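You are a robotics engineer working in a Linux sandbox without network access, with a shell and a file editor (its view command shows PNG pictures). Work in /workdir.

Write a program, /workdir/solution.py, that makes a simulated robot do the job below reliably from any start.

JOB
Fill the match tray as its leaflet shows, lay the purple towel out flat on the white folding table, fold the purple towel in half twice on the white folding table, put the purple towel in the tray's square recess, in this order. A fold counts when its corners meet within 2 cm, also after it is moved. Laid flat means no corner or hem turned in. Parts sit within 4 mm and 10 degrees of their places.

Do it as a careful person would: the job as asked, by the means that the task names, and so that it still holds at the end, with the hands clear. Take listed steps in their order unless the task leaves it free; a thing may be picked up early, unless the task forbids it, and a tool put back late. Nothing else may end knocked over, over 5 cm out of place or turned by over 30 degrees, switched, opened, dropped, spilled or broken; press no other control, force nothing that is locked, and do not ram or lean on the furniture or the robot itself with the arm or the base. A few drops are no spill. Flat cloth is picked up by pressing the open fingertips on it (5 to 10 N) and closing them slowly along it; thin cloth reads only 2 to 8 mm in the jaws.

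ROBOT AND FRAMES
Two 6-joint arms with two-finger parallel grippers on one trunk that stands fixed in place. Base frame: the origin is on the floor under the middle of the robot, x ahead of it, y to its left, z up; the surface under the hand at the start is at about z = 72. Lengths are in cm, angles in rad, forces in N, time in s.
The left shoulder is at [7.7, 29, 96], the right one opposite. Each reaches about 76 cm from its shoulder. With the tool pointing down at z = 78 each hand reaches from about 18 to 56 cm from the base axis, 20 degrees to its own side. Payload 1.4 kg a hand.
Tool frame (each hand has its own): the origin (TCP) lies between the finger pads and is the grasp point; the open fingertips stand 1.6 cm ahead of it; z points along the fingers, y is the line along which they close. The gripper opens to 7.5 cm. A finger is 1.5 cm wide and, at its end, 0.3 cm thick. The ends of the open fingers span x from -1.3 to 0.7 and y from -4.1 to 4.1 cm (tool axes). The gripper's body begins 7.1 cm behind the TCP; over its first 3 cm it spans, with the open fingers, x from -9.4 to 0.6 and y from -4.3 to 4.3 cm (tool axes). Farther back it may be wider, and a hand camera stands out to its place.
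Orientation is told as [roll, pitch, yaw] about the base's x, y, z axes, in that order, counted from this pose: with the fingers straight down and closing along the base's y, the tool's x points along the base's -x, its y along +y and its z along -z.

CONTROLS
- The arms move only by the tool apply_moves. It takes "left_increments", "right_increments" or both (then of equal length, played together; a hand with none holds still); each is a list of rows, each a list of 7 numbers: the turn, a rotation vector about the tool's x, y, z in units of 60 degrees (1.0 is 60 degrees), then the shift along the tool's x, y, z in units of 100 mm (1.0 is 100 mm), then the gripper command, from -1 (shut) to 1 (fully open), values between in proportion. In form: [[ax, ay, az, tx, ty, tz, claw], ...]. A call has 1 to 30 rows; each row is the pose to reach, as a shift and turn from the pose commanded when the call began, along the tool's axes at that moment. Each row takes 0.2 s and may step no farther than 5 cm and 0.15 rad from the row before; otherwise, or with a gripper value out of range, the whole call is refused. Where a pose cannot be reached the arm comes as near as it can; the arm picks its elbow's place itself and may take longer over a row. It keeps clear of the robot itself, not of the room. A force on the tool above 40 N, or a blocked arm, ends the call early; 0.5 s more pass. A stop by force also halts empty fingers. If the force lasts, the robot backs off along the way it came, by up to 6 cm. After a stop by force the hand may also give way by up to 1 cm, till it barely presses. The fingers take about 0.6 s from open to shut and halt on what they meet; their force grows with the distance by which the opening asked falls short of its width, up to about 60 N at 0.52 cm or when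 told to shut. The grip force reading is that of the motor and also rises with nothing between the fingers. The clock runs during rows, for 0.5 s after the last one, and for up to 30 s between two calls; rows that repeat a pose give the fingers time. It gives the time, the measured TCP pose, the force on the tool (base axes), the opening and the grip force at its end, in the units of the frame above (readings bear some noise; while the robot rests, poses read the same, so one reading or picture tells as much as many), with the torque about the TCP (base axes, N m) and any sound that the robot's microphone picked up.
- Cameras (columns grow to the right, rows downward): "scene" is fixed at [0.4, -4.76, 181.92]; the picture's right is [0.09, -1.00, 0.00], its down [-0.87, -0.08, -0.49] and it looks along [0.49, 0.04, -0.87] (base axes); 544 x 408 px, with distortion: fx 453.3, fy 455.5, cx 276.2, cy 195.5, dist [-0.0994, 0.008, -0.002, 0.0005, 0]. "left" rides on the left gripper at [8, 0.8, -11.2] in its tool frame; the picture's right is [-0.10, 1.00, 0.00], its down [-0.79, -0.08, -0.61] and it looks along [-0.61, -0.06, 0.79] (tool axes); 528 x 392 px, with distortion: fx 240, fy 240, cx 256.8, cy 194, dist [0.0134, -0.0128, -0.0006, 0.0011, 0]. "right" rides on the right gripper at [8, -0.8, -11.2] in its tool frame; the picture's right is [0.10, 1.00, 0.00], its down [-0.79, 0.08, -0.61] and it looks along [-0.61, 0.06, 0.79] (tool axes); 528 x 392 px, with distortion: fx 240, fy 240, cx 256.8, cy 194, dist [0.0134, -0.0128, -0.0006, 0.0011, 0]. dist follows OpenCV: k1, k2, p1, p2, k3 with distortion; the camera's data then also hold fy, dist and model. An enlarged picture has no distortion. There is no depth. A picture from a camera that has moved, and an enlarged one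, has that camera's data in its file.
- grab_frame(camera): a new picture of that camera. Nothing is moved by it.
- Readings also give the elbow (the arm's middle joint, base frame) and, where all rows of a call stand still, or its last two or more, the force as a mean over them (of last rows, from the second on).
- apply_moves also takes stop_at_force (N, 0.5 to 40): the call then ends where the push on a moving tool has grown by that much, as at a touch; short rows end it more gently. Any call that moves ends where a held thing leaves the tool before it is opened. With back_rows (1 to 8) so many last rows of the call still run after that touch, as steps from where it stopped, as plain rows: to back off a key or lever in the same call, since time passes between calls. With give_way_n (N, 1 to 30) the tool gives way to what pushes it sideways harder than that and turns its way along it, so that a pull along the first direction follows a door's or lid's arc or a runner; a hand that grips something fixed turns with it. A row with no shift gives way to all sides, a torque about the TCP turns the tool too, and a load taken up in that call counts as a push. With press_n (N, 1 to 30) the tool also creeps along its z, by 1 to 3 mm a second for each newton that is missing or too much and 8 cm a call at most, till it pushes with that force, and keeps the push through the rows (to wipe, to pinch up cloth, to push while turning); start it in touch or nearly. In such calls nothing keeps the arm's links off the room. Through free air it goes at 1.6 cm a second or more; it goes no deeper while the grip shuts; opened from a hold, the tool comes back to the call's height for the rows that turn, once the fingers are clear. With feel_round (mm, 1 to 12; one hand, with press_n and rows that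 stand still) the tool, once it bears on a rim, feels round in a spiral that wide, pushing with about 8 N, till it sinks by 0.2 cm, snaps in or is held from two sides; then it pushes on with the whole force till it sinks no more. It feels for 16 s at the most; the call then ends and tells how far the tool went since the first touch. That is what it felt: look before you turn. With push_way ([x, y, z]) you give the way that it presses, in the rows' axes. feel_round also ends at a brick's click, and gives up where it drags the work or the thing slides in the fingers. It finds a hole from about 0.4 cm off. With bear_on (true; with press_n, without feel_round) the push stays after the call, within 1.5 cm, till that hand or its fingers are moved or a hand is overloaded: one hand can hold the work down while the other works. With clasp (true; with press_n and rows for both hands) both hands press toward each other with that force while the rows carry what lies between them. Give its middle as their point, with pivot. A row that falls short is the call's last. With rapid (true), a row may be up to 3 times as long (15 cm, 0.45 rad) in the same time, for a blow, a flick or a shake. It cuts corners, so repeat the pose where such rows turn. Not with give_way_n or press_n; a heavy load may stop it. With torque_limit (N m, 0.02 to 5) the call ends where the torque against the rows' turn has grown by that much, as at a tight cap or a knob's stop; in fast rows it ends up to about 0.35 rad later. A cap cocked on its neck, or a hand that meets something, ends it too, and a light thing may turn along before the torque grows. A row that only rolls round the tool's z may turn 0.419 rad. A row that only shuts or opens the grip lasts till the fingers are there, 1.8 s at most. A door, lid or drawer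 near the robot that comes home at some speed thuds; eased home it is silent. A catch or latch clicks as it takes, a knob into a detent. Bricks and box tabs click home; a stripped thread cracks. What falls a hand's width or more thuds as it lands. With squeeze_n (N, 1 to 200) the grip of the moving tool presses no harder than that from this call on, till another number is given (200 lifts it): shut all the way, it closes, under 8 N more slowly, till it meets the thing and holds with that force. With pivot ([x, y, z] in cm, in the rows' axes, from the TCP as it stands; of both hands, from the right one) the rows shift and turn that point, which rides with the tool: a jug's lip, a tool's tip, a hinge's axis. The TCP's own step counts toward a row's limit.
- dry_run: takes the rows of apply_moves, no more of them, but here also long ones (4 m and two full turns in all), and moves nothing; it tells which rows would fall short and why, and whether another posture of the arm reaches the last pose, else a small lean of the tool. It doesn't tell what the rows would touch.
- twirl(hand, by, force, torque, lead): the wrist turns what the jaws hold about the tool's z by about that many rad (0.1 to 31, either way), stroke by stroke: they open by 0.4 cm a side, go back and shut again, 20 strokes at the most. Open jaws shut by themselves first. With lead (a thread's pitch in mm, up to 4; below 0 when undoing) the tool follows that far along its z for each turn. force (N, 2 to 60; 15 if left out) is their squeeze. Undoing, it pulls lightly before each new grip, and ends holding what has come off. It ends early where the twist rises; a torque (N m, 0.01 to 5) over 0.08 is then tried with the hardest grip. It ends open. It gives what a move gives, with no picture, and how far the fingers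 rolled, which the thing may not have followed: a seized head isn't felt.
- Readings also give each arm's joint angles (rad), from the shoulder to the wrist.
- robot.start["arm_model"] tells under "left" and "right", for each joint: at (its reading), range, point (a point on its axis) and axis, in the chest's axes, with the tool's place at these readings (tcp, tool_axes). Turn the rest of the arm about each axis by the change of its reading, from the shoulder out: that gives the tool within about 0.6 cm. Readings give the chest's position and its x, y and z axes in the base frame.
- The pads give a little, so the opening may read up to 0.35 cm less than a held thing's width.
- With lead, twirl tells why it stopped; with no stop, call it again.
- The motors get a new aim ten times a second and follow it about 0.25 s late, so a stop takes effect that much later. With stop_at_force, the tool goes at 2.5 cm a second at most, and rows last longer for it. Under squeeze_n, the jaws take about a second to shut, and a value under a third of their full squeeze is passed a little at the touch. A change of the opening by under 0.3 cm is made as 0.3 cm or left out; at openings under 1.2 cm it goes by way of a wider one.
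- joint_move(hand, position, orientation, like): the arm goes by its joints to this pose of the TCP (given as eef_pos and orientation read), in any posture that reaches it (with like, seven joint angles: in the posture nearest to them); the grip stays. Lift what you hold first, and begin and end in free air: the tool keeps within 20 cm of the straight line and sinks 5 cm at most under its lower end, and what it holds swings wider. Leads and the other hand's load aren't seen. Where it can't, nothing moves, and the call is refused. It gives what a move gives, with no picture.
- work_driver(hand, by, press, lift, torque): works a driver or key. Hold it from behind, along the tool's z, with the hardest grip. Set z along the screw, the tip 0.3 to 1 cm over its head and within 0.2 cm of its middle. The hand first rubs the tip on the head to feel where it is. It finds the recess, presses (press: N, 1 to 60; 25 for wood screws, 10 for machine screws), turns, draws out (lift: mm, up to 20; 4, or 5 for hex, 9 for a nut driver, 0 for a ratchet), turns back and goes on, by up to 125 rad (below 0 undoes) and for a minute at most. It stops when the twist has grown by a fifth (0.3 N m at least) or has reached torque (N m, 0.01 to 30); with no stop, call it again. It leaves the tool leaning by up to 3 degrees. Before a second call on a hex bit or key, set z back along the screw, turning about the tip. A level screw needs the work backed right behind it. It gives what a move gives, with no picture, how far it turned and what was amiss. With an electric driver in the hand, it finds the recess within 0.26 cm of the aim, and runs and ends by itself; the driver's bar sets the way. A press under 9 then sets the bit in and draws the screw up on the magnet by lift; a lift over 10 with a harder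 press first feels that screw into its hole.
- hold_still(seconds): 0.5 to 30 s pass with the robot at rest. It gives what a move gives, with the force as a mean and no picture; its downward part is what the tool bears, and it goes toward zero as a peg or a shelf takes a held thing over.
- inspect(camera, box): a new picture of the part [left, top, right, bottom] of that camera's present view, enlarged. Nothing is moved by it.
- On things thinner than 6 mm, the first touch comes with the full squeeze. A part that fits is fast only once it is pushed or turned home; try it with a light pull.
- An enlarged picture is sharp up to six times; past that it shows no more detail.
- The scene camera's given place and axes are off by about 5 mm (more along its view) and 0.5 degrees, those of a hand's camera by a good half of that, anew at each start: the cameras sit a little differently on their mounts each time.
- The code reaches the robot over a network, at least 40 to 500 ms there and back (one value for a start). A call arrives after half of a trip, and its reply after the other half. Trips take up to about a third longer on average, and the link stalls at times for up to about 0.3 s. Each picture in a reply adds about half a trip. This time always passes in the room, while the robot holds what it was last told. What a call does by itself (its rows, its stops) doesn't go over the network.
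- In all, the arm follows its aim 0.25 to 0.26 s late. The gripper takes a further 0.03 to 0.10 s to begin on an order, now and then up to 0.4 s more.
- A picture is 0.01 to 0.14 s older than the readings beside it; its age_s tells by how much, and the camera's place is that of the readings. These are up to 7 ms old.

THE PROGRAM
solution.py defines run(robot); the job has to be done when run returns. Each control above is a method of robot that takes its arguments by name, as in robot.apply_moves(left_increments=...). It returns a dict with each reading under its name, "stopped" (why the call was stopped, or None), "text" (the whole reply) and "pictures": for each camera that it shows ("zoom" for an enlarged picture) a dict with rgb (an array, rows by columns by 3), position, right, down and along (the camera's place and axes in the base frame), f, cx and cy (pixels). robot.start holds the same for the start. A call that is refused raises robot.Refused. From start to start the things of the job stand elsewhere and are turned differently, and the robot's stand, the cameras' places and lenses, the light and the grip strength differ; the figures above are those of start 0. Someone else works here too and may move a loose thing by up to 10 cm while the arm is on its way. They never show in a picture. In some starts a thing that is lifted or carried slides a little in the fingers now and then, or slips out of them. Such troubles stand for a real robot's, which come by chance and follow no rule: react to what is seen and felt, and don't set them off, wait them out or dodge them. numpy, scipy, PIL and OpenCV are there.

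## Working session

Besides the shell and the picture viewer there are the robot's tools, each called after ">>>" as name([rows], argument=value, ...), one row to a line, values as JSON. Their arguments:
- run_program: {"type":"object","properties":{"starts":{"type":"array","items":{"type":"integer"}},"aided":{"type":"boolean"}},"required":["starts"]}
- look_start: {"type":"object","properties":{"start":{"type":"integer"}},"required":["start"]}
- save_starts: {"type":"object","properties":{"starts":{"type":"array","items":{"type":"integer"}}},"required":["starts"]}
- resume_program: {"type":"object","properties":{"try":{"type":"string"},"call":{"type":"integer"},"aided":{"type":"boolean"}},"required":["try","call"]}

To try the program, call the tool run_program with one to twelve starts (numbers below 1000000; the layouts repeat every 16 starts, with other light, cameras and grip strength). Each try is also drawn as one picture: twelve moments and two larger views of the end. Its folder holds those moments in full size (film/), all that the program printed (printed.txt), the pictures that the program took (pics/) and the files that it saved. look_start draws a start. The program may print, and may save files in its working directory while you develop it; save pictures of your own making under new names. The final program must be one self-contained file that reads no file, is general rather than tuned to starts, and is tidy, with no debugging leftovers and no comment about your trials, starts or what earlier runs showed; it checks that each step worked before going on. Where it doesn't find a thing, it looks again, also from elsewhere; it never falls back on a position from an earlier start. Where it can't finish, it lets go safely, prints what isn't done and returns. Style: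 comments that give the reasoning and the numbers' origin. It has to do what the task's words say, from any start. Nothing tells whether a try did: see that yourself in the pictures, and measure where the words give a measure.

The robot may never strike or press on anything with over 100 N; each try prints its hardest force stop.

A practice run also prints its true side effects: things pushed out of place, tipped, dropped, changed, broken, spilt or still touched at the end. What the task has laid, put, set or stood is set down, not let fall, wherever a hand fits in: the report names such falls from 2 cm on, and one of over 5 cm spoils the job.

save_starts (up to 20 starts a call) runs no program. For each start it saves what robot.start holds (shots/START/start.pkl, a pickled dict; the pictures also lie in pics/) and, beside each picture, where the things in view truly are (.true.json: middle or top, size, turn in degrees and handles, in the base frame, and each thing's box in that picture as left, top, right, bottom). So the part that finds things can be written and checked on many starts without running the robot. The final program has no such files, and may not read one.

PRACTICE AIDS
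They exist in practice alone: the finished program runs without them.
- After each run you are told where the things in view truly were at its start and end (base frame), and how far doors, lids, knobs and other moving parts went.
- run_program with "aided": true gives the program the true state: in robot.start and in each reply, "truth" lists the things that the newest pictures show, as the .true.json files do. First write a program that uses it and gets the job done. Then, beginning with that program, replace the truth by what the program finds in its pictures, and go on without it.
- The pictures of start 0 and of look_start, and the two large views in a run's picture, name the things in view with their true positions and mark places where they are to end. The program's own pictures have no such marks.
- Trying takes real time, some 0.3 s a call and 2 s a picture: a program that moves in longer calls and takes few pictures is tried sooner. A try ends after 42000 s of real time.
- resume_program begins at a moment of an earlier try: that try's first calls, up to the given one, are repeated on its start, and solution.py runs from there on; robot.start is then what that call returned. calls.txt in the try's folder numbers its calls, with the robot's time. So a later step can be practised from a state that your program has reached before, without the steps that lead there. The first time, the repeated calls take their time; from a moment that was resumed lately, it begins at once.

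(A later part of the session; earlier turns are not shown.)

```bash
cd /workdir && cat src/40_parts.py src/60_cloth.py src/70_towel.py src/dev2.py
```

```text
# ---------------------------------------------------------------------------------------------- seeing the parts
# In the leaflet's order. Each part has its half width, its height, its colour (hue, spread, least saturation) and the
# prisms that make its outline: half width, lower and upper end, and whether it bears that colour. The prisms were
# fitted to enlarged pictures, so they allow for the rounded rims.

BALL = 3.075
CHALK = [(1.10, 2.4, 2.68, True), (1.18, 0.03, 2.35, False)]
KINDS = {
    'white ball': (BALL, 2 * BALL, None, []),
    'red ball': (BALL, 2 * BALL, (2, 13, 0.5), []),
    'yellow ball': (BALL, 2 * BALL, (43, 12, 0.33), []),
    'blue chalk': (1.2, 2.7, (209, 18, 0.3), CHALK),
    'green chalk': (1.2, 2.7, (141, 20, 0.28), CHALK),
    'timer': (1.2, 5.0, (24, 10, 0.36), [(1.19, 4.5, 4.97, True), (1.19, 0.03, 0.5, True)]),
    'pick': (0.8, 4.2, (2, 13, 0.36), [(0.79, 3.0, 4.1, True), (0.78, 0.05, 2.9, False)]),
    'shaper': (1.4, 3.0, (43, 12, 0.28), [(1.39, 0.05, 2.92, True)]),
}


def hull_mask(view, points, margin=0.0):
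    """The part of a picture that a convex body with these points covers, with a margin in cm."""
    mask = np.zeros(view.rgb.shape[:2], np.uint8)
    if ((points - view.c) @ view.R[:, 2]).max() > 1:
        hull = cv2.convexHull(np.clip(view.project(points), -9000, 9000).round().astype(np.int32))
        cv2.fillConvexPoly(mask, hull, 1)
        if margin:
            cv2.polylines(mask, [hull], True, 1, int(min(2 * margin * view.scale(points.mean(0)), 200)) + 1)
    return mask


def hull_area(pixels):
    """The area and the middle of the convex hull of some pixels."""
    m = cv2.moments(cv2.convexHull(np.reshape(pixels, (-1, 2)).astype(np.float32)))
    return m['m00'], np.array([m['m10'], m['m01']]) / max(m['m00'], 1e-9)


class Part:
    """A part and what is known of it: its middle and its own axes (z is its upward axis), or None for both."""

    def __init__(self, name):
        self.name = name
        self.half, self.height, self.colour, self.prisms = KINDS[name]
        self.ball, self.square = not self.prisms, HOLES[name][3]
        self.centre = self.axes = None
        self.likeness, self.refuted = 0.0, []
        self.seated = False

    def seat(self, tray):
        """Where its middle belongs. A ball rests on the rim of its hole, the rest on the tray's floor."""
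        u, v, size, _ = HOLES[self.name]
        return tray.point(u, v, TRAY_TOP + math.sqrt(BALL ** 2 - size ** 2) if self.ball else TRAY_FLOOR + self.height / 2)

    def tint(self, view):
        if not self.colour:
            return (ramp(view.hsv[..., 1], 0.4, 0.32) * ramp(view.hsv[..., 2], 0.3, 0.4)).astype(np.float32)
        tint = view.tint(*self.colour, 0.12)
        if self.name == 'shaper':   # its top is a dark disc in a brass ring that may glare, so its patches are filled in
            for blob in cv2.findContours((tint > 0.3).astype(np.uint8), cv2.RETR_EXTERNAL, cv2.CHAIN_APPROX_SIMPLE)[0]:
                if cv2.contourArea(blob) > 0.25 * hull_area(blob)[0]:
                    cv2.fillConvexPoly(tint, cv2.convexHull(blob), 1.0)
        return tint

    def outline(self, eye):
        """The outline in the part's own axes as seen from the point eye, and which of its points are coloured."""
        if self.ball:
            way, share = unit(eye), BALL / norm(eye)
            across = unit(np.cross(way, [0.1, 1.0, 0.2]))
            edges = ring(np.zeros(3), BALL * math.sqrt(1 - share ** 2), 48) @ np.array([across, np.cross(way, across), way])
            edges[0] += way * BALL * share
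            return edges, np.ones(48, bool)
        pieces, coloured = [], []
        for half, low, high, tinted in self.prisms:
            low, high = low - self.height / 2, high - self.height / 2
            rim = oblong(np.zeros(3), (half, half), 0.25) if self.square else ring(np.zeros(3), half, 36)
            near = ((eye - rim[0]) * rim[2]).sum(1) > 0
            # On the near side the outline follows the lower rim, on the far side the upper one.
            rim[0, :, 2] = np.where(near == (eye[2] > high), low, high)
            own = [rim if tinted else rim[:, near]]
            if self.square:
                radius = half * math.sqrt(2) - 0.05
                sides = sorted((toward((i + 0.5) * math.pi / 2) for i in range(4)),
                               key=lambda side: wrap(heading(eye - radius * side) - heading(eye)))[::3]
            else:
                spread = math.acos(min(1.0, half / max(norm(eye[:2]), 1e-6)))
                sides, radius = [toward(heading(eye) + k * spread) for k in (-1, 1)], half
            if norm(eye[:2]) > 3 * half:
                own += [np.array([[at(radius * side, z)], [UP], [side]])
                        for side in sides for z in np.arange(low + 0.2, high - 0.15, 0.2)]
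            pieces += own
            coloured += [tinted] * sum(piece.shape[1] for piece in own)
        return np.concatenate(pieces, 1), np.array(coloured)

    def contour(self, view, centre, axes, coloured_only=False):
        """Points on its outline when it lies so."""
        edges, coloured = self.outline((view.c - centre) @ axes)
        return centre + edges[0][coloured | (not coloured_only)] @ axes.T

    def fit(self, view, centre, axes, shift, turn, reaches):
        """Fits the outline to a picture, given how far the guess may be off in shift and turn (3 numbers each).

        Returns the middle, the axes and how much of the outline fits.
        """
        tint = self.tint(view)
        if self.name in ('red ball', 'yellow ball', 'shaper'):   # a glossy rim mirrors the table and loses its colour
            tint = cv2.dilate(tint, np.ones((2 * round(0.3 * view.scale(centre)) + 1,) * 2, np.uint8))
        x = np.zeros(6)
        spread = np.maximum(np.r_[shift, turn], 1e-4)
        # The plain body is hard to tell from shadows, so it joins in only for the last, short search.
        for stage in reaches[:-1], reaches[-1:]:
            edges, coloured = self.outline((view.c - centre - x[:3]) @ rot(x[3:]) @ axes)
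            if len(stage) > 1:
                edges, coloured = edges[:, coloured], coloured[coloured]

            def model(change):
                moved = edges @ (rot(change[3:]) @ axes).T
                moved[0] += centre + change[:3]
                return view, moved

            def contrast(inner, outer, deep):
                step = np.linalg.norm(inner - outer, axis=-1)
                if not self.colour:
                    return 3 * step * (sample(tint, deep) > 0.5)
                paler = np.linalg.norm(outer / (outer.sum(-1, keepdims=True) + 0.1)
                                       - inner / (inner.sum(-1, keepdims=True) + 0.1), axis=-1)
                return np.where(coloured[:, None], (step + 2 * paler) / 3 * (sample(tint, deep) > 0.4), step)

            x, quality = fit_edges(model, x, spread, stage, contrast)
        return centre + x[:3], rot(x[3:]) @ axes, quality

    def sightings(self, view, blocked):
        """Where a picture may show the part standing on the table: a list of (likeness, middle, yaw)."""
        if not self.colour:
            return self.pale_sightings(view, blocked)
        mask = ((self.tint(view) > 0.5) & (blocked == 0)).astype(np.uint8)
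        mask = cv2.morphologyEx(mask, cv2.MORPH_CLOSE, np.ones((3, 3), np.uint8))
        found = []
        for blob in cv2.findContours(mask, cv2.RETR_EXTERNAL, cv2.CHAIN_APPROX_NONE)[0]:
            area, middle = hull_area(blob)
            if area < 8 or view.rays(middle)[2] > -0.3:
                continue
            level = TABLE + self.height / 2
            centre, yaw = view.on_plane(middle, level), 0.0
            if self.square:
                top = view.on_plane(blob[:, 0], TABLE + self.height)[:, :2]
                yaw = cv2.minAreaRect(top.astype(np.float32))[2] * DEG
            for _ in range(2):
                expected, own = hull_area(view.project(self.contour(view, centre, rot([0, 0, yaw]), True)))
                centre = centre + view.on_plane(middle, level) - view.on_plane(own, level)
            shape = hull_mask(view, self.contour(view, centre, rot([0, 0, yaw]), True))
            covered = cv2.fillConvexPoly(np.zeros_like(shape), cv2.convexHull(blob), 1)
            found.append(((shape & covered).sum() / max((shape | covered).sum(), 1), centre, yaw))
        return found

    def pale_sightings(self, view, blocked):
        """The white ball has no colour to go by, so every place is tried for a round, faint edge with white inside."""
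        corners = view.on_plane([(0, 0), (view.size[0], 0), view.size, (0, view.size[1])], TABLE + BALL)
        chart = Chart(np.maximum(corners.min(0)[:2], (10, -75)), np.minimum(corners.max(0)[:2], (75, 75)), 0.3)
        centres = np.c_[chart.xy.reshape(-1, 2), np.full(chart.xy[..., 0].size, TABLE + BALL)]
        pale = self.tint(view) * (blocked == 0)
        centres = centres[sample(pale, view.project(centres)) > 0.5]
        if not len(centres):
            return []
        ways = (centres - view.c) / np.linalg.norm(centres - view.c, axis=1, keepdims=True)
        across = np.cross(ways, view.R[:, 1])
        across /= np.linalg.norm(across, axis=1, keepdims=True)
        middle = view.project(centres)
        axes = [view.project(centres + BALL * d) - view.project(centres - BALL * d) for d in (across, np.cross(ways, across))]
        blur, logs = max(0.8, 0.12 * view.scale(np.median(centres, 0))), np.log(view.rgb + 0.1)
        detail = cv2.GaussianBlur(logs, (0, 0), blur) - cv2.GaussianBlur(logs, (0, 0), 3 * blur)    # no soft shadows
        gy, gx = np.gradient(detail, axis=(0, 1))
        # The edge's direction at twice its angle, so that it is the same for a light ball and a dark one.
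        grain = np.dstack([(gx * gx - gy * gy).sum(-1), (2 * gx * gy).sum(-1)])
        grain /= (gx * gx + gy * gy).sum(-1, keepdims=True) + np.float32(0.003 / blur) ** 2
        score, inside = np.zeros(len(centres)), np.zeros(len(centres))
        for angle in np.arange(32) * math.pi / 16:
            spoke = (axes[0] * math.cos(angle) + axes[1] * math.sin(angle)) / 2
            tx, ty = (axes[1] * math.cos(angle) - axes[0] * math.sin(angle)).T
            a, b = sample(grain, middle + spoke).T
            agreement = (a * (ty * ty - tx * tx) - 2 * b * tx * ty) / (tx * tx + ty * ty)
            score += agreement * abs(agreement) / 32
            inside += (sample(pale, middle + 0.7 * spoke) + sample(pale, middle + 0.25 * spoke)) / 64
        score *= ramp(inside, 0.6, 0.9)
        found = []
        for _ in range(3):
            best, place = score.max(), centres[score.argmax()]
            score[np.linalg.norm(centres - place, axis=1) < BALL] = 0
            if best > 0.3:
                centre, _, quality = self.fit(view, place, np.eye(3), [0.5, 0.5, 0.3], [0, 0, 0], (0.5, 0.3, 0.15))
                found.append(((best + quality) / 2, centre, 0.0))
        return found


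# ----------------------------------------------------------------------------------------------- handling cloth

TOWEL, LAYER = 25.8, 0.55   # the towel's side and thickness, measured in pictures
PRESS = 6.5                 # N; the task asks for 5 to 10


def pad(R):
    """The point, in the tool's axes, where the shut fingertips meet the table."""
    return np.array([0.1 + 0.55 * np.clip(-R[2, 0] / 0.15, -1, 1), 0.0, TIP])


def tip_pose(point, R):
    return point - R @ pad(R), R


def tip_of(arm):
    p, R, _ = arm.pose
    return p + R @ pad(R)


def pinch_axes(table, arm, point, yaw, freedom, either_way=True):
    """The hand's axes for a pinch at a point with level jaws, as near to this yaw as the arm's reach allows.

    Returns (cost, axes), or None.
    """
    body, options = gripper_points(arm, 4.0), []
    for flip, turn, tilt in itertools.product(range(1 + either_way), range(-freedom, freedom + 1, 5), range(-8, 45, 3)):
        options.append((abs(turn) / 25 + abs(tilt - 10) / 25, attitude(yaw + flip * math.pi + turn * DEG, tilt * DEG)))
    best = None
    for cost, R in sorted(options, key=lambda option: option[0]):
        if best and cost >= best[0]:
            break
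        p = tip_pose(point, R)[0]
        slack = min(arm.slack(p, R), arm.slack(p + 4 * UP, R))
        cost += 2 * max(0.0, 0.25 - slack)
        if slack > 0.05 and (not best or cost < best[0]) and table.clearance(p + UP + body @ R.T) > 0.5:
            best = cost, R
    return best


def together(stops, step=2.0, rows=1):
    """Rows that take several arms' fingertips through their stops in step, {arm: [(point, axes), ...]}."""
    paths = {arm: [arm.pose] for arm in stops}
    for i in range(len(next(iter(stops.values())))):
        ends = {}
        for arm, own in stops.items():
            point, R = own[i]
            ends[arm] = (*tip_pose(point, arm.eased(*tip_pose(point, R))), arm.opening)
        count = max(len(glide(paths[arm][-1], end, step, rows)) for arm, end in ends.items())
        for arm, end in ends.items():
            paths[arm] += glide(paths[arm][-1], end, step, count)
    return {arm: path[1:] for arm, path in paths.items()}


def along(curves, count):
    """Rows that take fingertips along curves, {arm: function from 0..1 to (point, axes)}."""
    paths = {arm: [] for arm in curves}
    for t, (arm, curve) in itertools.product(ease(np.arange(1, count + 1) / count), curves.items()):
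        point, R = curve(t)
        paths[arm].append((*tip_pose(point, arm.eased(*tip_pose(point, R))), arm.opening))
    return paths


def blend(R0, R1, t):
    return R0 @ rot(t * rotvec(R0.T @ R1))


def pinch(rig, spots, force=PRESS):
    """Presses the open fingertips on the cloth and closes them slowly; spots is {arm: (point, axes)}."""
    rig.move(together({arm: [(point + 0.8 * UP, R)] for arm, (point, R) in spots.items()}, 1.3, 2), touching=True)
    paths = {}
    for arm, (point, R) in spots.items():
        touch = tip_pose(point, R)
        paths[arm] = arm.path(touch, step=0.4) + [(*arm.pushing(*touch, -share * force * UP), arm.opening)
                                                  for share in (0.35, 0.7, 1.0, 1.0)]
    rig.move(paths, touching=True)
    # The gripper takes steps of 3 mm or more only, and none under 1.2 cm but the last.
    count = max(2, int((max(arm.opening for arm in spots) - 1.3) / 0.4))
    rig.play({arm: [(*arm.command, opening) for opening in [*np.linspace(arm.opening, 1.3, count + 1)[1:], 0.0, 0.0]]
              for arm in spots}, True, {'squeeze_n': 200})


def has_cloth(arm):
    return arm.gap > 0.15


def release(rig, arms, opening=3.0):
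    rig.grip({arm: opening for arm in arms})
    rig.move(together({arm: [(tip_of(arm) + 6 * UP, arm.pose[1])] for arm in arms}, 1.5))


# ---------------------------------------------------------------------------------------------- seeing the towel

class Outline:
    """The towel's footprint in one picture: points 1 mm apart, counter-clockwise, and which of them are in plain sight."""

    def __init__(self, view, middle, half, layers=1):
        chart = Chart(middle - half, middle + half, 0.07)
        tint, unseen = purple(view), cv2.dilate(view.hidden, np.ones((5, 5), np.uint8)).astype(np.float32)
        # A place lies under the cloth if both its foot and its top look purple; that leaves out the cloth's sides.
        levels = TABLE + 0.05, TABLE + layers * LAYER
        mask = (np.minimum(*(chart.draw(view, tint, z) for z in levels)) > 0.5).astype(np.uint8)
        unseen = np.maximum(*(chart.draw(view, unseen, z, 1.0) for z in levels))
        unseen[[0, 1, -2, -1]] = unseen[:, [0, 1, -2, -1]] = 1
        contours = cv2.findContours(mask, cv2.RETR_EXTERNAL, cv2.CHAIN_APPROX_NONE)[0]
        contour = max(contours, key=cv2.contourArea, default=np.zeros((1, 1, 2), np.int32))
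        self.area = cv2.contourArea(contour) * chart.cell ** 2
        rough = gaussian_filter1d(chart.places(contour[:, 0]), 1.0, axis=0, mode='wrap')
        way = np.r_[0, np.linalg.norm(np.diff(rough, axis=0), axis=1).cumsum()]
        self.points = np.array([np.interp(np.arange(0, way[-1] + 0.05, 0.1), way, k) for k in rough.T]).T
        self.seen = sample(unseen, chart.pixels(self.points)) == 0

    def corners(self):
        """The places where two straight edges meet at about a right angle, as (quality, point, way into the cloth).

        Folds make such places too, but theirs are rounded, or are not square.
        """
        points, count = self.points, len(self.points)
        if count < 60:
            return []
        before, after = (np.roll(points, k, 0) - points for k in (9, -9))
        angle = np.arctan2(cross(after, before), (after * before).sum(1)) % (2 * math.pi)
        found = []
        for i in np.flatnonzero((angle == minimum_filter1d(angle, 15, mode='wrap')) & (angle < 135 * DEG)):
            arms = [(i + sign * np.arange(3, 17)) % count for sign in (1, -1)]
            if not self.seen[np.r_[i, arms[0][:8], arms[1][:8]]].all():
                continue
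            (a, u, bent_a), (b, v, bent_b) = (line_through(points[arm]) for arm in arms)
            tip = a + u * cross(b - a, v) / max(cross(u, v), 0.2)
            askew = math.acos(np.clip(u @ v, -1, 1)) - math.pi / 2
            found.append((askew / DEG, norm(tip - points[i]), bent_a + bent_b, at(tip, TABLE), at(unit(u + v), 0)))
        return found


def cross(a, b):
    return a[..., 0] * b[..., 1] - a[..., 1] * b[..., 0]


def line_through(points):
    """The best line through points in the plane: its middle, its way from first to last, and their scatter about it."""
    middle = points.mean(0)
    _, spread, axes = np.linalg.svd(points - middle, full_matrices=False)
    return middle, axes[0] * np.sign(axes[0] @ (points[-1] - points[0])), spread[1] / math.sqrt(len(points))


# ---- development hooks (logging only)
import pickle as _pk, time as _tm, os as _os, sys as _sys, traceback as _tb
np.set_printoptions(precision=2, suppress=True, linewidth=190)
class D:
    t0=_tm.time(); n=0; truth={}; rig=None; time=0; tag=''; f=None
START=int(_os.getcwd().rsplit('start',1)[-1]) if 'start' in _os.getcwd() else -1
def log(*a):
    if D.f is None: D.f=open('dev.txt','a',buffering=1)
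    print('[%6.1f %4d p%d]'%(D.time,_tm.time()-D.t0,D.n),*[round(float(x),3) if isinstance(x,(float,np.floating)) else x for x in a],file=D.f)
class _Spy:
    def __init__(s,robot):
        s._r=robot; s.start=robot.start; s.Refused=robot.Refused; s._note(robot.start)
    def _note(s,r):
        D.time=r.get('time',D.time)
        for t in r.get('truth') or []: D.truth[t['name']]=t
        if r.get('stopped'): log('STOPPED',r['stopped'])
        D.last=r
        return r
    def __getattr__(s,k):
        f=getattr(s._r,k)
        return lambda **kw: s._note(f(**kw))
_init=Rig.__init__
def _i(self,robot):
    _init(self,_Spy(robot)); D.rig=self
Rig.__init__=_i
_look=Rig.look
def _l(self,arm=None,*a,**k):
    v=_look(self,arm,*a,**k)
    _os.makedirs('v',exist_ok=True)
    white=arm.white if arm else self.white
    d={k:x for k,x in v.__dict__.items() if k not in('rgb','hsv','smooth','hidden')}
    d.update(png=cv2.imencode('.png',np.round(v.rgb*white).astype('u1'))[1],hid=cv2.imencode('.png',v.hidden)[1],white=white,cam=arm.side if arm else 'scene',
             tag=D.tag or _sys._getframe(1).f_code.co_name,truth=dict(D.truth),time=D.time,
             arms={s:dict(read=x.read,offset=x.offset,shift=x.shift,eye=x.eye,eye_axes=x.eye_axes,gap=x.gap,opening=x.opening,force=x.force) for s,x in self.arms.items()})
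    _pk.dump(d,open('v/%03d.pkl'%D.n,'wb')); v.number=D.n; D.n+=1
    return v
Rig.look=_l
NAMES={'white ball':'white match ball','red ball':'red match ball','yellow ball':'yellow match ball','blue chalk':'blue match chalk','green chalk':'green match chalk','timer':'sand shot timer','pick':'capped tip pick','shaper':'round tip shaper'}
def spy(owner,name,fmt=None):
    f=owner[name] if isinstance(owner,dict) else getattr(owner,name)
    def g(*a,**k):
        try: r=f(*a,**k)
        except Exception as e:
            log(name,'RAISED',repr(e)); raise
        try: log(name,*(fmt(r,*a,**k) if fmt else [r]))
        except Exception as e: log(name,'fmt error',repr(e))
        return r
    if isinstance(owner,dict): owner[name]=g
    else: setattr(owner,name,g)
G=globals()
spy(Tray,'fit',lambda r,s,v,*a:['q',r[1],'dc',r[0].c-v.c,'dR',rotvec(r[0].R@v.R.T)/DEG])
spy(G,'fingertips',lambda r,rig,arm:[arm.side,r and (r[2]-r[0].project(r[1])).ravel()/r[0].scale(r[1][0])])
spy(G,'adjust',lambda r,rig,*a:['tray',r.centre,r.yaw/DEG,*[(a.offset/DEG,a.shift,a.eye) for a in rig.arms.values()]])
def _terr(part,c):
    t=D.truth.get(NAMES[part.name]); return None if t is None or c is None else np.array(c)-t['centre']
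spy(G,'plan',lambda r,t,p:[p.name,'cost',r[0],r[1].side,'take yaw/tilt',heading(-r[2][:,0])/DEG,math.asin(r[2][2,0]*-1)/DEG,'seat' if r[4] is None else r[4],'put',heading(-r[3][:,0])/DEG,math.asin(r[3][2,0]*-1)/DEG])
spy(G,'close_look',lambda r,t,a,p:[r,p.centre,'vs truth',_terr(p,p.centre)])
spy(G,'take_part',lambda r,t,a,p,R:[r and r[0],'gap',a.gap])
spy(G,'sight_seat',lambda r,t,a,p,h:['foot off',p.centre-p.height/2*p.axes[:,2]-r[0],'true',_trueoff(p)-p.height/2*(p.axes[:,2]-UP)-1.4*UP,'lean',p.axes[:2,2]/DEG])
spy(G,'seat_in_pocket',lambda r,t,a,p,h,*k:[r,'foot z',(a.pose[0]+a.pose[1]@h[0])[2]-p.height/2-TRAY_TOP,'F',a.force])
_move=Rig.move
def _m(self,paths,*a,**k):
    r=_move(self,paths,*a,**k);f=_sys._getframe(1)
    if f.f_code.co_name=='push':
        L=f.f_back.f_locals;log('      push',np.array([L['low'],L['aside'],UP])@(L['where']()-L['mouth']),'F',np.array([L['low'],L['aside'],UP])@L['arm'].force)
    return r
Rig.move=_m
spy(G,'check_seated',lambda r,t,a,p:[r,'true off',_trueoff(p),D.truth.get(NAMES[p.name],{}).get('tilt')])
spy(Table,'search',lambda r,t,w:[[(p.name,round(p.likeness,2),None if p.centre is None else round(norm(_terr(p,p.centre)[:2]),1) if _terr(p,p.centre) is not None else '?') for p in w]])
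def _trueoff(p):
    T=D.truth.get('wooden match tray');t=D.truth.get(NAMES[p.name])
    return None if not(T and t) else np.array(t['centre'])-p.seat(Tray(*T['centre'][:2],(T['yaw']+90)*DEG))
_play=Rig.play
def _p(self,tracks,touching,options):
    r=_play(self,tracks,touching,options)
    if r: log('PLAY STOP',r,[(a.side,a.pose[0],t[-1][0]) for a,t in tracks.items()])
    return r
Rig.play=_p
_pfit=Part.fit
def _pf(self,view,c,ax,*a):
    r=_pfit(self,view,c,ax,*a)
    if _sys._getframe(1).f_code.co_name not in('pale_sightings','<genexpr>'): log('   pfit',self.name,'q',r[2],'d',r[0]-c)
    return r
Part.fit=_pf
```

```bash
cd /workdir && cat src/50_fill.py
```

```text
# ------------------------------------------------------------------------------------- what stands on the table

# The robot's own shelf, measured in side views, and the 7 mm that the robot keeps from it.
SHELF = np.array([[-9.0, -46.0, 80.8], [16.7, 46.0, 88.9]])
LEAFLET = 28.0      # the leaflet's foot lies this far along the tray from its middle, and it leans away from there


def purple(view):
    return view.tint(282, 30, 0.17, 0.1)


def gripper_points(arm, opening):
    """Points all over the outside of the fingers, the gripper's body, the wrist and the camera, in the tool's axes."""
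    points = []
    for z in np.arange(TIP, FINGER[-1, 0], -0.75):
        low, high, thick = (np.interp(-z, -FINGER[:, 0], FINGER[:, i]) for i in (1, 2, 3))
        points += [(x, sign * (opening / 2 + y), z) for x in np.linspace(low, high, 2 + int((high - low) / 1.5))
                   for y in (0, thick) for sign in (-1, 1)]
    points += itertools.product(np.linspace(-9.4, 0.7, 5), np.linspace(-5, 5, 5), (-6.5, -9.0))
    points += [(-4.4 + 3.6 * d[0], 3.6 * d[1], z) for d in ring(np.zeros(3), 1, 8)[0] for z in (-12, -16, -20)]
    points += [(x, 0, -11.8) for x in (1, 3, 5)]
    points += itertools.product((7.2, 10.4), np.sign(arm.eye[1]) * 0.8 + np.array([-1.6, 1.6]), (-10.5, -13.7))
    return np.array(points)


def outside_box(points, low, high):
    return np.linalg.norm(np.maximum(np.maximum(low - points, points - high), 0), axis=-1)


class Table:
    """The tray, the parts and the towel, as last seen."""

    def __init__(self, rig, tray):
        self.rig, self.tray, self.first_tray = rig, tray, tray
        self.parts = [Part(name) for name in KINDS]
        self.towel = np.zeros((0, 2))
        self.chart = self.room = None

    def holds(self, place):
        """Whether a place is in front of the robot and of the leaflet, and within either arm's reach."""
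        return (place[0] > 12 and self.first_tray.local(place)[0] < LEAFLET
                and min(norm((place - shoulder)[:2]) for shoulder in SHOULDER.values()) < 72)

    def covered(self, view, parts, margin=0.25):
        """Where the robot or one of these parts covers a picture."""
        mask = view.hidden.copy()
        for part in parts:
            if part.centre is not None:
                mask |= hull_mask(view, part.contour(view, part.centre, part.axes), margin)
        return mask

    def note(self, view):
        """Takes in where a picture shows the parts that are not in the tray yet."""
        corners = self.tray.corners()
        tray = hull_mask(view, np.r_[corners, corners - 1.8 * UP], 0.7)
        for part in sorted(self.parts, key=lambda part: not (part.ball and part.colour)):
            if part.seated:
                continue
            # A sliver of a ball has the colour of the pick or the shaper; wood and felt have those of three parts.
            others = [other for other in self.parts if other is not part and (other.seated or other.ball and other.colour)]
            blocked = self.covered(view, others, 0.5)
            if part.name in ('green chalk', 'timer', 'shaper'):
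                blocked |= tray
            for likeness, centre, yaw in sorted(part.sightings(view, blocked), key=lambda seen: -seen[0]):
                if likeness > 0.45 and self.holds(centre) and all(norm(centre - no) > 1.5 for no in part.refuted):
                    same = part.centre is not None and norm(centre - part.centre) < 3
                    if likeness > min(part.likeness - 0.1 * same, 0.7):
                        part.centre, part.axes, part.likeness = centre, rot([0, 0, yaw]), likeness
                    break

    def overview(self):
        """Parks the arms and takes in the table from the scene camera, with the towel and the bare ground."""
        rig = self.rig
        area = np.array([self.tray.point(u, v, TABLE) for u in (-20, LEAFLET) for v in (10, 52)])
        rig.park(*rig.arms.values(), clear=area)
        whole = rig.look()
        self.chart, self.room = bare_table(whole)
        self.towel = self.chart.xy[::3, ::3][self.chart.draw(whole, purple(whole), TABLE + 1.5)[::3, ::3] > 0.5]
        self.note(rig.look(None, area, 2.0))
        return whole

    def search(self, wanted):
        """Looks from one place after another until all the wanted parts have been seen clearly."""
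        def found():
            return all(part.likeness > 0.6 for part in wanted)

        whole = self.overview()
        if not found():
            self.note(whole)
        for u, v in (-9, 25), (10, 25), (-9, 43), (12, 43), (-5, 0), (10, 0), (0, 62):
            views = self.views_of(self.tray.point(u, v, TABLE))
            while not found() and (view := next(views, None)):
                self.note(view)

    def views_of(self, target, distance=34, margin=None):
        """Yields a picture of a place from each hand that can get one, the nearer arm first."""
        for arm in sorted(self.rig.arms.values(), key=lambda arm: norm(target - SHOULDER[arm.side])):
            poses = [vantage(arm, target, heading(target - SHOULDER[arm.side]) + turn * DEG, tilt * DEG, distance)
                     for turn in (0, 30, -30) for tilt in (0, 8, 15, 25, 35)]
            poses = [(p, R) for p, R in poses if arm.slack(p, R) > 0.1 and p[0] > 22 and p[2] > 84
                     and (p + R @ arm.eye)[2] > 94]
            if poses:
                self.rig.go(arm, *poses[0], OPEN)
                yield self.rig.look(arm, margin and [target], margin)

    def clearance(self, points, skip=None, ground=True):
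        """How near some points come to the parts (but skip), the shelf, the leaflet and, with ground, tray and table."""
        u, v, z = self.first_tray.local(points).T
        gaps = [outside_box(points, *SHELF), np.maximum(LEAFLET + 0.6 * (z - TABLE) - u, abs(v - 10) - 24)]
        if ground:
            half = np.array([*TRAY_HALF, 0])
            gaps += [z - TABLE - 0.3, outside_box(self.tray.local(points), -half, half + TRAY_TOP * UP)]
        for part in self.parts:
            if part is not skip and part.centre is not None:
                own = (points - part.centre) @ part.axes
                if part.ball:
                    gaps.append(np.linalg.norm(own, axis=1) - BALL)
                else:
                    beside = np.hypot(own[:, 0], own[:, 1]) - part.half * (1.3 if part.square else 1)
                    gaps.append(np.hypot(np.maximum(beside, 0), np.maximum(abs(own[:, 2]) - part.height / 2, 0)))
        return min(gap.min() for gap in gaps)

    def measure_tray(self, view, carried=(), reaches=(0.6, 0.35, 0.2, 0.12)):
        """Fits the tray in a hand's picture, leaving out what the parts hide. Returns the fitted view, or None."""
        view = copy.copy(view)
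        view.hidden = self.covered(view, [part for part in self.parts if part.seated] + list(carried), 0.35)
        fitted, quality = self.tray.fit(view, 0.006, 0.4, reaches)
        return fitted if quality > 0.55 else None

    def update_tray(self, arm, carried=()):
        """Finds the tray again from above, also if it has been moved; the parts in it go along."""
        for attempt in range(3):
            view = self.rig.look(arm)
            fitted = self.measure_tray(view, carried, (1.0, 0.6, 0.35, 0.2))
            tray = self.tray.as_seen(view, fitted) if fitted else Tray.spot(self.rig.look() if attempt else view, self.tray)
            if tray:
                self.tray = tray
                for part in self.parts:
                    if part.seated:
                        part.centre, part.axes = part.seat(tray), tray.axes
            if fitted:
                return
        raise Trouble('the tray could not be found again')


# ---------------------------------------------------------------------------------------------- filling the tray

TILTS = (-38, -30, -20, -10, 0, 8, 15, 22, 28, 34)    # degrees
LEAN = 14 * DEG     # a part goes into its pocket leaning so, which puts its low edge 4 to 8 mm ahead of the high one
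SQUEEZE = 30.0      # N; some ten times a ball's weight, and gentle enough for the chalk's card box


def width_in(part, axes, R):
    """How wide a part is between the jaws."""
    return 2 * part.half * (abs(R[:, 1] @ axes[:, :2]).sum() if part.square else 1)


def jaws_for(part, axes, R):
    """The opening that takes a part in with 8 mm to spare on each side."""
    return min(OPEN, width_in(part, axes, R) + 1.6)


def hand_for(part, centre, R):
    """Where the TCP must be to hold an upright part or a ball with its middle there."""
    if part.ball:
        return centre - R @ [-0.3, 0, 0.5]
    # The fingertips take the top 1.2 to 2.2 cm only, so that they stay above the tray when the part is down in it.
    depth = min(part.height - 2.05, 1.6)
    return centre + (part.height / 2 - depth) * UP - R @ [0, 0, 1.2]


def hover_for(part, R):
    """The step from a grasp up to where the hand waits and looks, with the fingertips 2 cm over the part."""
    return (6.5 if part.ball else 4.0) * way_up(R)


def best_lean(table, arm, part, seat, R, body):
    """The side toward which a held part can best lean as it enters its pocket, as (room, slack, direction).

    It leans along the jaws, where its place in the hand is least well known; chalk leans onto a corner.
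    """
    options, foot = [], at(seat, TRAY_FLOOR)
    for turn in (45, -45, 135, -135) if part.square else (0, 180):
        low = toward(hand_yaw(R) + turn * DEG)
        lean, p = rot(LEAN * np.cross(UP, low)), hand_for(part, seat, R)
        options.append((table.clearance(at(seat, TRAY_TOP - 0.4) + (p + body @ R.T - foot) @ lean.T, part, False),
                        arm.slack(at(seat, TRAY_TOP) + lean @ (p - foot), lean @ R), low))
    return max(options, key=lambda option: min(option[0], 1.1, 6 * option[1] - 0.1) + 0.3 * R[:, 2] @ option[2])


def attitudes(part, centre, axes, askew):
    """The hand's axes that could hold a part, as (extra cost, tilt, axes). With askew, chalk is taken by its edges too."""
    for turn, tilt in itertools.product(range(0, 360, 15), TILTS):
        R = attitude(heading(axes[:, 0]) + turn * DEG, tilt * DEG)
        if not part.square or turn % 90 == 0:
            yield 0.0, tilt, R
        elif askew:
            yield 1.5, tilt, R
        if part.ball and centre[0] < 26 and tilt in (-20, 0, 15, 28):
            for lean in 15, 27, 39:     # a ball near the shelf is also taken with the hand leaning out
                yield lean / 80, tilt, rot([0, lean * DEG, 0]) @ R


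def stances(table, arm, part, centre, axes, seating=False, askew=False):
    """The ways in which an arm can hold a part at a place, as (cost, tilt, axes of the hand), the best first."""
    radial, result, shapes = heading(centre - SHOULDER[arm.side]), [], {}
    for cost, tilt, R in attitudes(part, centre, axes, askew):
        p, hover = hand_for(part, centre, R), hover_for(part, R)
        slack = min(arm.slack(p, R), arm.slack(p + hover, R))
        if slack < 0.04:
            continue
        opening = round(jaws_for(part, axes, R) - 0.7 * seating, 1)
        if opening not in shapes:
            shapes[opening] = gripper_points(arm, opening)
        body = p + shapes[opening] @ R.T
        room = min(table.clearance(body, part, not seating), table.clearance(np.r_[body + hover / 2, body + hover], part))
        if seating and not part.ball:
            room, slack = map(min, (room, slack), best_lean(table, arm, part, centre, R, shapes[opening]))
        if room < 0.25 or slack < 0.04:
            continue
        sight = np.linspace(centre, p + R @ arm.eye + (0 if seating else hover), 12)[2:]
        towel = np.linalg.norm(table.towel[:, None] - body[shapes[opening][:, 2] > 0, :2], axis=-1).min(initial=9)
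        result.append((cost + 0.035 * abs(tilt - 10) + 0.08 * seating * max(0, tilt - 20) + 0.25 * abs(wrap(heading(-R[:, 0]) - radial))
                       + 4 * max(0, 0.3 - slack) + 2 * max(0, 1.1 - room) + 0.4 * max(0, 2.5 - towel)
                       + 0.6 * max(0, 1.3 - table.clearance(sight, part, False)), tilt, R))
    return sorted(result, key=lambda stance: stance[0])


def best_move(table, part, start, goal, seating):
    """The cheapest way to carry a part from start to goal, each (middle, axes).

    An upright part must keep its lean in the jaws, so the hand needs the same tilt at both ends.
    Returns (cost, arm, axes of the hand at the start, axes of the hand at the goal), or None.
    """
    options = []
    for arm in table.rig.arms.values():
        puts = stances(table, arm, part, *goal, seating)
        takes = stances(table, arm, part, *start, askew=not seating) if puts else []
        for tilt in TILTS:
            take = next((stance for stance in takes if stance[1] == tilt), None)
            put = next((stance for stance in puts if part.ball or stance[1] == tilt), None)
            if take and put:
                options.append((take[0] + put[0], arm, take[2], put[2]))
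    return min(options, key=lambda option: option[0], default=None)


def plan(table, part):
    """How to take a part to its seat, or else to a free place from which that can be done.

    Returns (cost, arm, axes of the hand at the start, axes of the hand at the goal, the free place or None), or None.
    """
    start, seat = (part.centre, part.axes), (part.seat(table.tray), table.tray.axes)
    direct = best_move(table, part, start, seat, True)
    options = [(*direct, None)] if direct else []
    if direct and (direct[0] < 3.5 or part.ball):
        return options[0]
    places = [at(xy, TABLE + part.height / 2) for xy in table.chart.xy[::6, ::6][table.room[::6, ::6] > 3.5]]
    places = [place for place in places if table.holds(place) and place[0] > 27 and table.tray.local(place)[1] > 15
              and table.clearance(place[None], part, False) > 5]
    places.sort(key=lambda place: max(norm(place - seat[0]), norm(place - part.centre)) + place[0] / 2)
    for place in places[:24:4]:
        goal = place, rot([0, 0, heading(place - SHOULDER['right'])])
        first = best_move(table, part, start, goal, False)
        onward = first and best_move(table, part, goal, seat, True)
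        if onward:
            options.append((first[0] + onward[0] + 1, *first[1:], place))
        if len(options) >= 3:
            break
    return min(options, key=lambda option: option[0], default=None)


def close_look(table, arm, part):
    """Measures a part twice from the hand that hovers over it. Returns whether it lies still, where it was expected."""
    def fit(view, guess):
        on_rest = 0.4 if part.ball else 0.005   # a ball may lie 7 mm higher, on its rest
        return part.fit(view, at(guess, TABLE + part.height / 2), part.axes, [1, 1, on_rest],
                        [0, 0, 0.3 * part.square], (0.9, 0.5, 0.25, 0.12))

    expected, part.likeness = part.centre, 0.0
    whole = table.rig.look(arm)
    table.note(whole)
    if norm((part.centre - expected)[:2]) > 1.8:
        return False
    first = fit(whole, part.centre)[0]
    centre, axes, quality = fit(table.rig.look(arm, [first], part.height / 2 + 2.0), first)
    if quality < (0.25 if part.likeness > 0.45 else 0.5):
        part.refuted.append(expected)
        part.centre, part.likeness = None, 0.0
        return False
    part.centre, part.axes, part.likeness = centre, axes, 0.9
    return norm((centre - first)[:2]) < 0.8


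def take_part(table, arm, part, R):
    """Picks a part up. Returns its pose in the tool's axes, or None if it has to be looked for again."""
    rig, hover, opening, before = table.rig, hover_for(part, R), jaws_for(part, part.axes, R), part.axes
    if rig.go(arm, hand_for(part, part.centre, R) + hover, R, opening) or not close_look(table, arm, part):
        return None
    if part.square:
        turn = wrap(heading(part.axes[:, 0]) - heading(before[:, 0]), math.pi / 2)
        if abs(turn) > 12 * DEG:
            return None
        R = rot([0, 0, turn]) @ R
    p = hand_for(part, part.centre, R)
    if rig.move({arm: arm.path((p + 0.7 * hover, R), (p, R), step=1.3, rows=2)}):
        return None
    rig.settle(arm, p, R)
    p, R, _ = arm.pose
    hold = (part.centre - p) @ R * [1, 0, 1], R.T @ part.axes
    rig.grip({arm: 0.0}, 2, squeeze_n=SQUEEZE)
    if not holding(arm, part) or rig.move({arm: arm.path((p + 0.4 * hover, R), step=1.0)}) or not holding(arm, part):
        let_go(rig, arm, opening, hover)
        return None
    return hold


def holding(arm, part):
    """Whether the jaws are as far apart as the part is wide; the pads give by up to 3.5 mm."""
    return 2 * part.half - 0.5 < arm.gap < 2 * part.half * (1.42 if part.square else 1) + 0.3


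def let_go(rig, arm, opening, step):
    rig.grip({arm: opening})
    p, R, _ = arm.pose
    rig.move({arm: arm.path((p + step, R), step=1.6)})
    rig.renew(arm)


def upright(part, hold, R, axes):
    """The tool's axes, turned a little so that the held part stands upright and, if square, square to these axes."""
    if part.ball:
        return R
    R = rot(np.cross(R @ hold[1][:, 2], UP)) @ R
    if part.square:
        R = rot([0, 0, wrap(heading(axes[:, 0]) - heading(R @ hold[1][:, 0]), math.pi / 2)]) @ R
    return R


def sight_seat(table, arm, part, hold):
    """Where a held part's pocket is, as this hand sees it in one enlarged picture: its mouth and its axes."""
    mouth = at(part.seat(table.tray), TRAY_TOP)
    p, R, _ = arm.pose
    part.centre, part.axes = p + R @ hold[0], R @ hold[1]
    view = table.rig.look(arm, [mouth, part.centre], 5.0)
    fitted = table.measure_tray(view, [part]) or view
    # The part too was placed by where its ray met a level plane, so an error in the hand's height cancels.
    return view.on_plane(fitted.project(mouth), TRAY_TOP), view.R @ fitted.R.T @ table.tray.axes


def seat_ball(table, arm, part, hold, R):
    """Lowers a ball into its hole, where it has 2 cm of room and centres itself. Returns whether it got there."""
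    p = part.seat(table.tray) - R @ hold[0]
    return not table.rig.move({arm: arm.path((p + 2 * UP, R), step=2.0) + glide((p + 2 * UP, R, 0), (p, R, 0), 0.5)})


def seat_in_pocket(table, arm, part, hold, R, miss):
    """Puts a held part into its pocket; miss (cm) shifts the first touch. Returns whether it reached the floor.

    A pocket is only 1 mm wider on each side, less than the joints' friction lets the arm aim. So the part leans, dips
    its low edge in well clear of the wall, is pushed against that wall, which lines it up, and is righted as it sinks.
    The pushes are 2 to 4 N: more than the joints' friction, less than what would slide the tray.
    """
    rig = table.rig
    mouth, axes = at(part.seat(table.tray), TRAY_TOP), table.tray.axes
    low = best_lean(table, arm, part, part.seat(table.tray), R, gripper_points(arm, arm.gap + 0.9))[2]
    aside, foot = np.cross(UP, low), hold[0] - part.height / 2 * hold[1][:, 2]
    start = (miss[0] - 0.65) * low + miss[1] * aside

    def pose(place, lean):
        """The tool's pose with the middle of the part's foot at that place."""
        leaning = rot(lean * aside) @ upright(part, hold, R, axes)
        return place - leaning @ foot, leaning

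    def where():
        return arm.pose[0] + arm.pose[1] @ foot

    def push(step, lean, *forces):
        """Moves the foot on by a step, if nothing holds it, with these forces (toward the low side, aside, down)."""
        goal = pose(where() + step, lean)
        rig.move({arm: arm.path(*[arm.pushing(*goal, np.array([low, aside, -UP]).T @ force) for force in forces],
                                step=0.6, rows=2)}, touching=True)
        return where()[2] - TRAY_TOP

    if rig.move({arm: arm.path(pose(mouth + start + 1.5 * UP, LEAN), step=1.6, rows=2)}):
        return False
    mouth, axes = sight_seat(table, arm, part, hold)
    rig.move({arm: arm.path(pose(mouth + start + 0.8 * UP, LEAN), pose(mouth + start + 0.1 * UP, LEAN), step=0.4, rows=2)},
             touching=True)
    touch = push(-0.1 * UP, LEAN, (0, 0, 1.5))
    push(0.5 * low, LEAN, (1.0, 0, 2.5), (2.5, 0, 2.5))
    push(0.2 * low, LEAN, (2.5, 2, 2.5), (2.5, -2, 2.5), (2.5, 0, 2.5))
    height = push(-0.3 * UP, 0.0, (1.5, 0, 3))
    for _ in range(3):
        before = height
        if height > TRAY_FLOOR - TRAY_TOP + 0.15:
            height = push(-0.2 * UP, 0.0, (0, 2, 3.5), (-2, 0, 3.5), (0, -2, 3.5), (2, 0, 3.5), (0, 0, 4))
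        if height > before - 0.15:
            break
    # The floor is 1.4 cm under the rim. A part that has slid in the jaws still shows that drop after its first touch.
    seated = height < -0.8 or height < touch - 1.05
    if seated:
        push(0 * UP, 0.0, (0, 0, 1))
    return seated


def check_seated(table, view, part):
    """Whether a picture shows a part in its seat. A pocket leaves no choice of place, so it only has to be still there."""
    part.centre, part.axes = part.seat(table.tray), table.tray.axes
    fitted = table.measure_tray(view, [part]) or view
    if part.ball:
        centre, _, quality = part.fit(fitted, part.centre, part.axes, [0.5, 0.5, 0.05], [0, 0, 0], (0.5, 0.3, 0.15))
        part.seated = quality > 0.35 and norm((centre - part.centre)[:2]) < 0.6
    else:
        top = ring(at(part.centre, TRAY_FLOOR + part.height), 0.7 * part.half, 12)[0]
        part.seated = sample(part.tint(view), fitted.project(top)).mean() > 0.5
    return part.seated


def set_down(table, arm, part, hold, centre, R):
    """Stands a held part on the table."""
    rig = table.rig
    R = upright(part, hold, R, R @ hold[1])
    p = centre - R @ hold[0]
    rig.go(arm, p + 2 * UP, R)
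    rig.move({arm: arm.path((p - 0.1 * UP, R), step=0.5)}, touching=True)
    part.centre, part.axes = arm.pose[0] + arm.pose[1] @ hold[0], rot([0, 0, heading(R @ hold[1][:, 0])])
    let_go(rig, arm, min(OPEN, arm.gap + 1.4), hover_for(part, R))


def fetch(table, part):
    """One attempt to bring a part nearer to its seat. Returns False if there is none to make."""
    for _ in range(2):
        if part.centre is None:
            table.search([part])
        if part.centre is None:
            part.refuted.clear()
    move = part.centre is not None and plan(table, part)
    if move:
        carry_part(table, part, *move[1:])
    return bool(move)


def carry_part(table, part, arm, R_take, R_put, place):
    """Picks a part up and seats it or, given a place, stands it there. One that won't go in is put back."""
    rig = table.rig
    hold = take_part(table, arm, part, R_take)
    if hold is None:
        return
    if place is not None:
        set_down(table, arm, part, hold, place, R_put)
        return
    origin = part.centre
    for miss in (0, 0), (-0.5, 0.25), (0.45, -0.25), (0, 0):
        rig.go(arm, at(hand_for(part, part.seat(table.tray), R_put), 85.0), R_put)
        if not holding(arm, part):
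            part.centre, part.likeness = None, 0.0
            return
        p, R, _ = arm.pose
        part.centre, part.axes = p + R @ hold[0], R @ hold[1]
        table.update_tray(arm, [part])
        if seat_ball(table, arm, part, hold, R_put) if part.ball else seat_in_pocket(table, arm, part, hold, R_put, miss):
            let_go(rig, arm, min(OPEN, arm.gap + 1.0), 1.2 * hover_for(part, R_put))
            seat = part.seat(table.tray)
            views = itertools.chain([rig.look(arm, [seat], 6.0)], table.views_of(seat, 30, 12))
            if not any(check_seated(table, view, part) for view in views):
                part.centre, part.likeness = None, 0.0
            return
    set_down(table, arm, part, hold, origin, R_take)


def fill_tray(table):
    """Goes through the leaflet's steps. Within a step, a part that its neighbour shuts in waits for that neighbour."""
    table.search(table.parts)
    for step in table.parts[:3], table.parts[3:5], table.parts[5:]:
        for _ in range(5 * len(step)):
            if not any(fetch(table, part) for part in step if not part.seated):
                break
        for part in step:
            if not part.seated:
                raise Trouble(f'the {part.name} is not in its place')
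```

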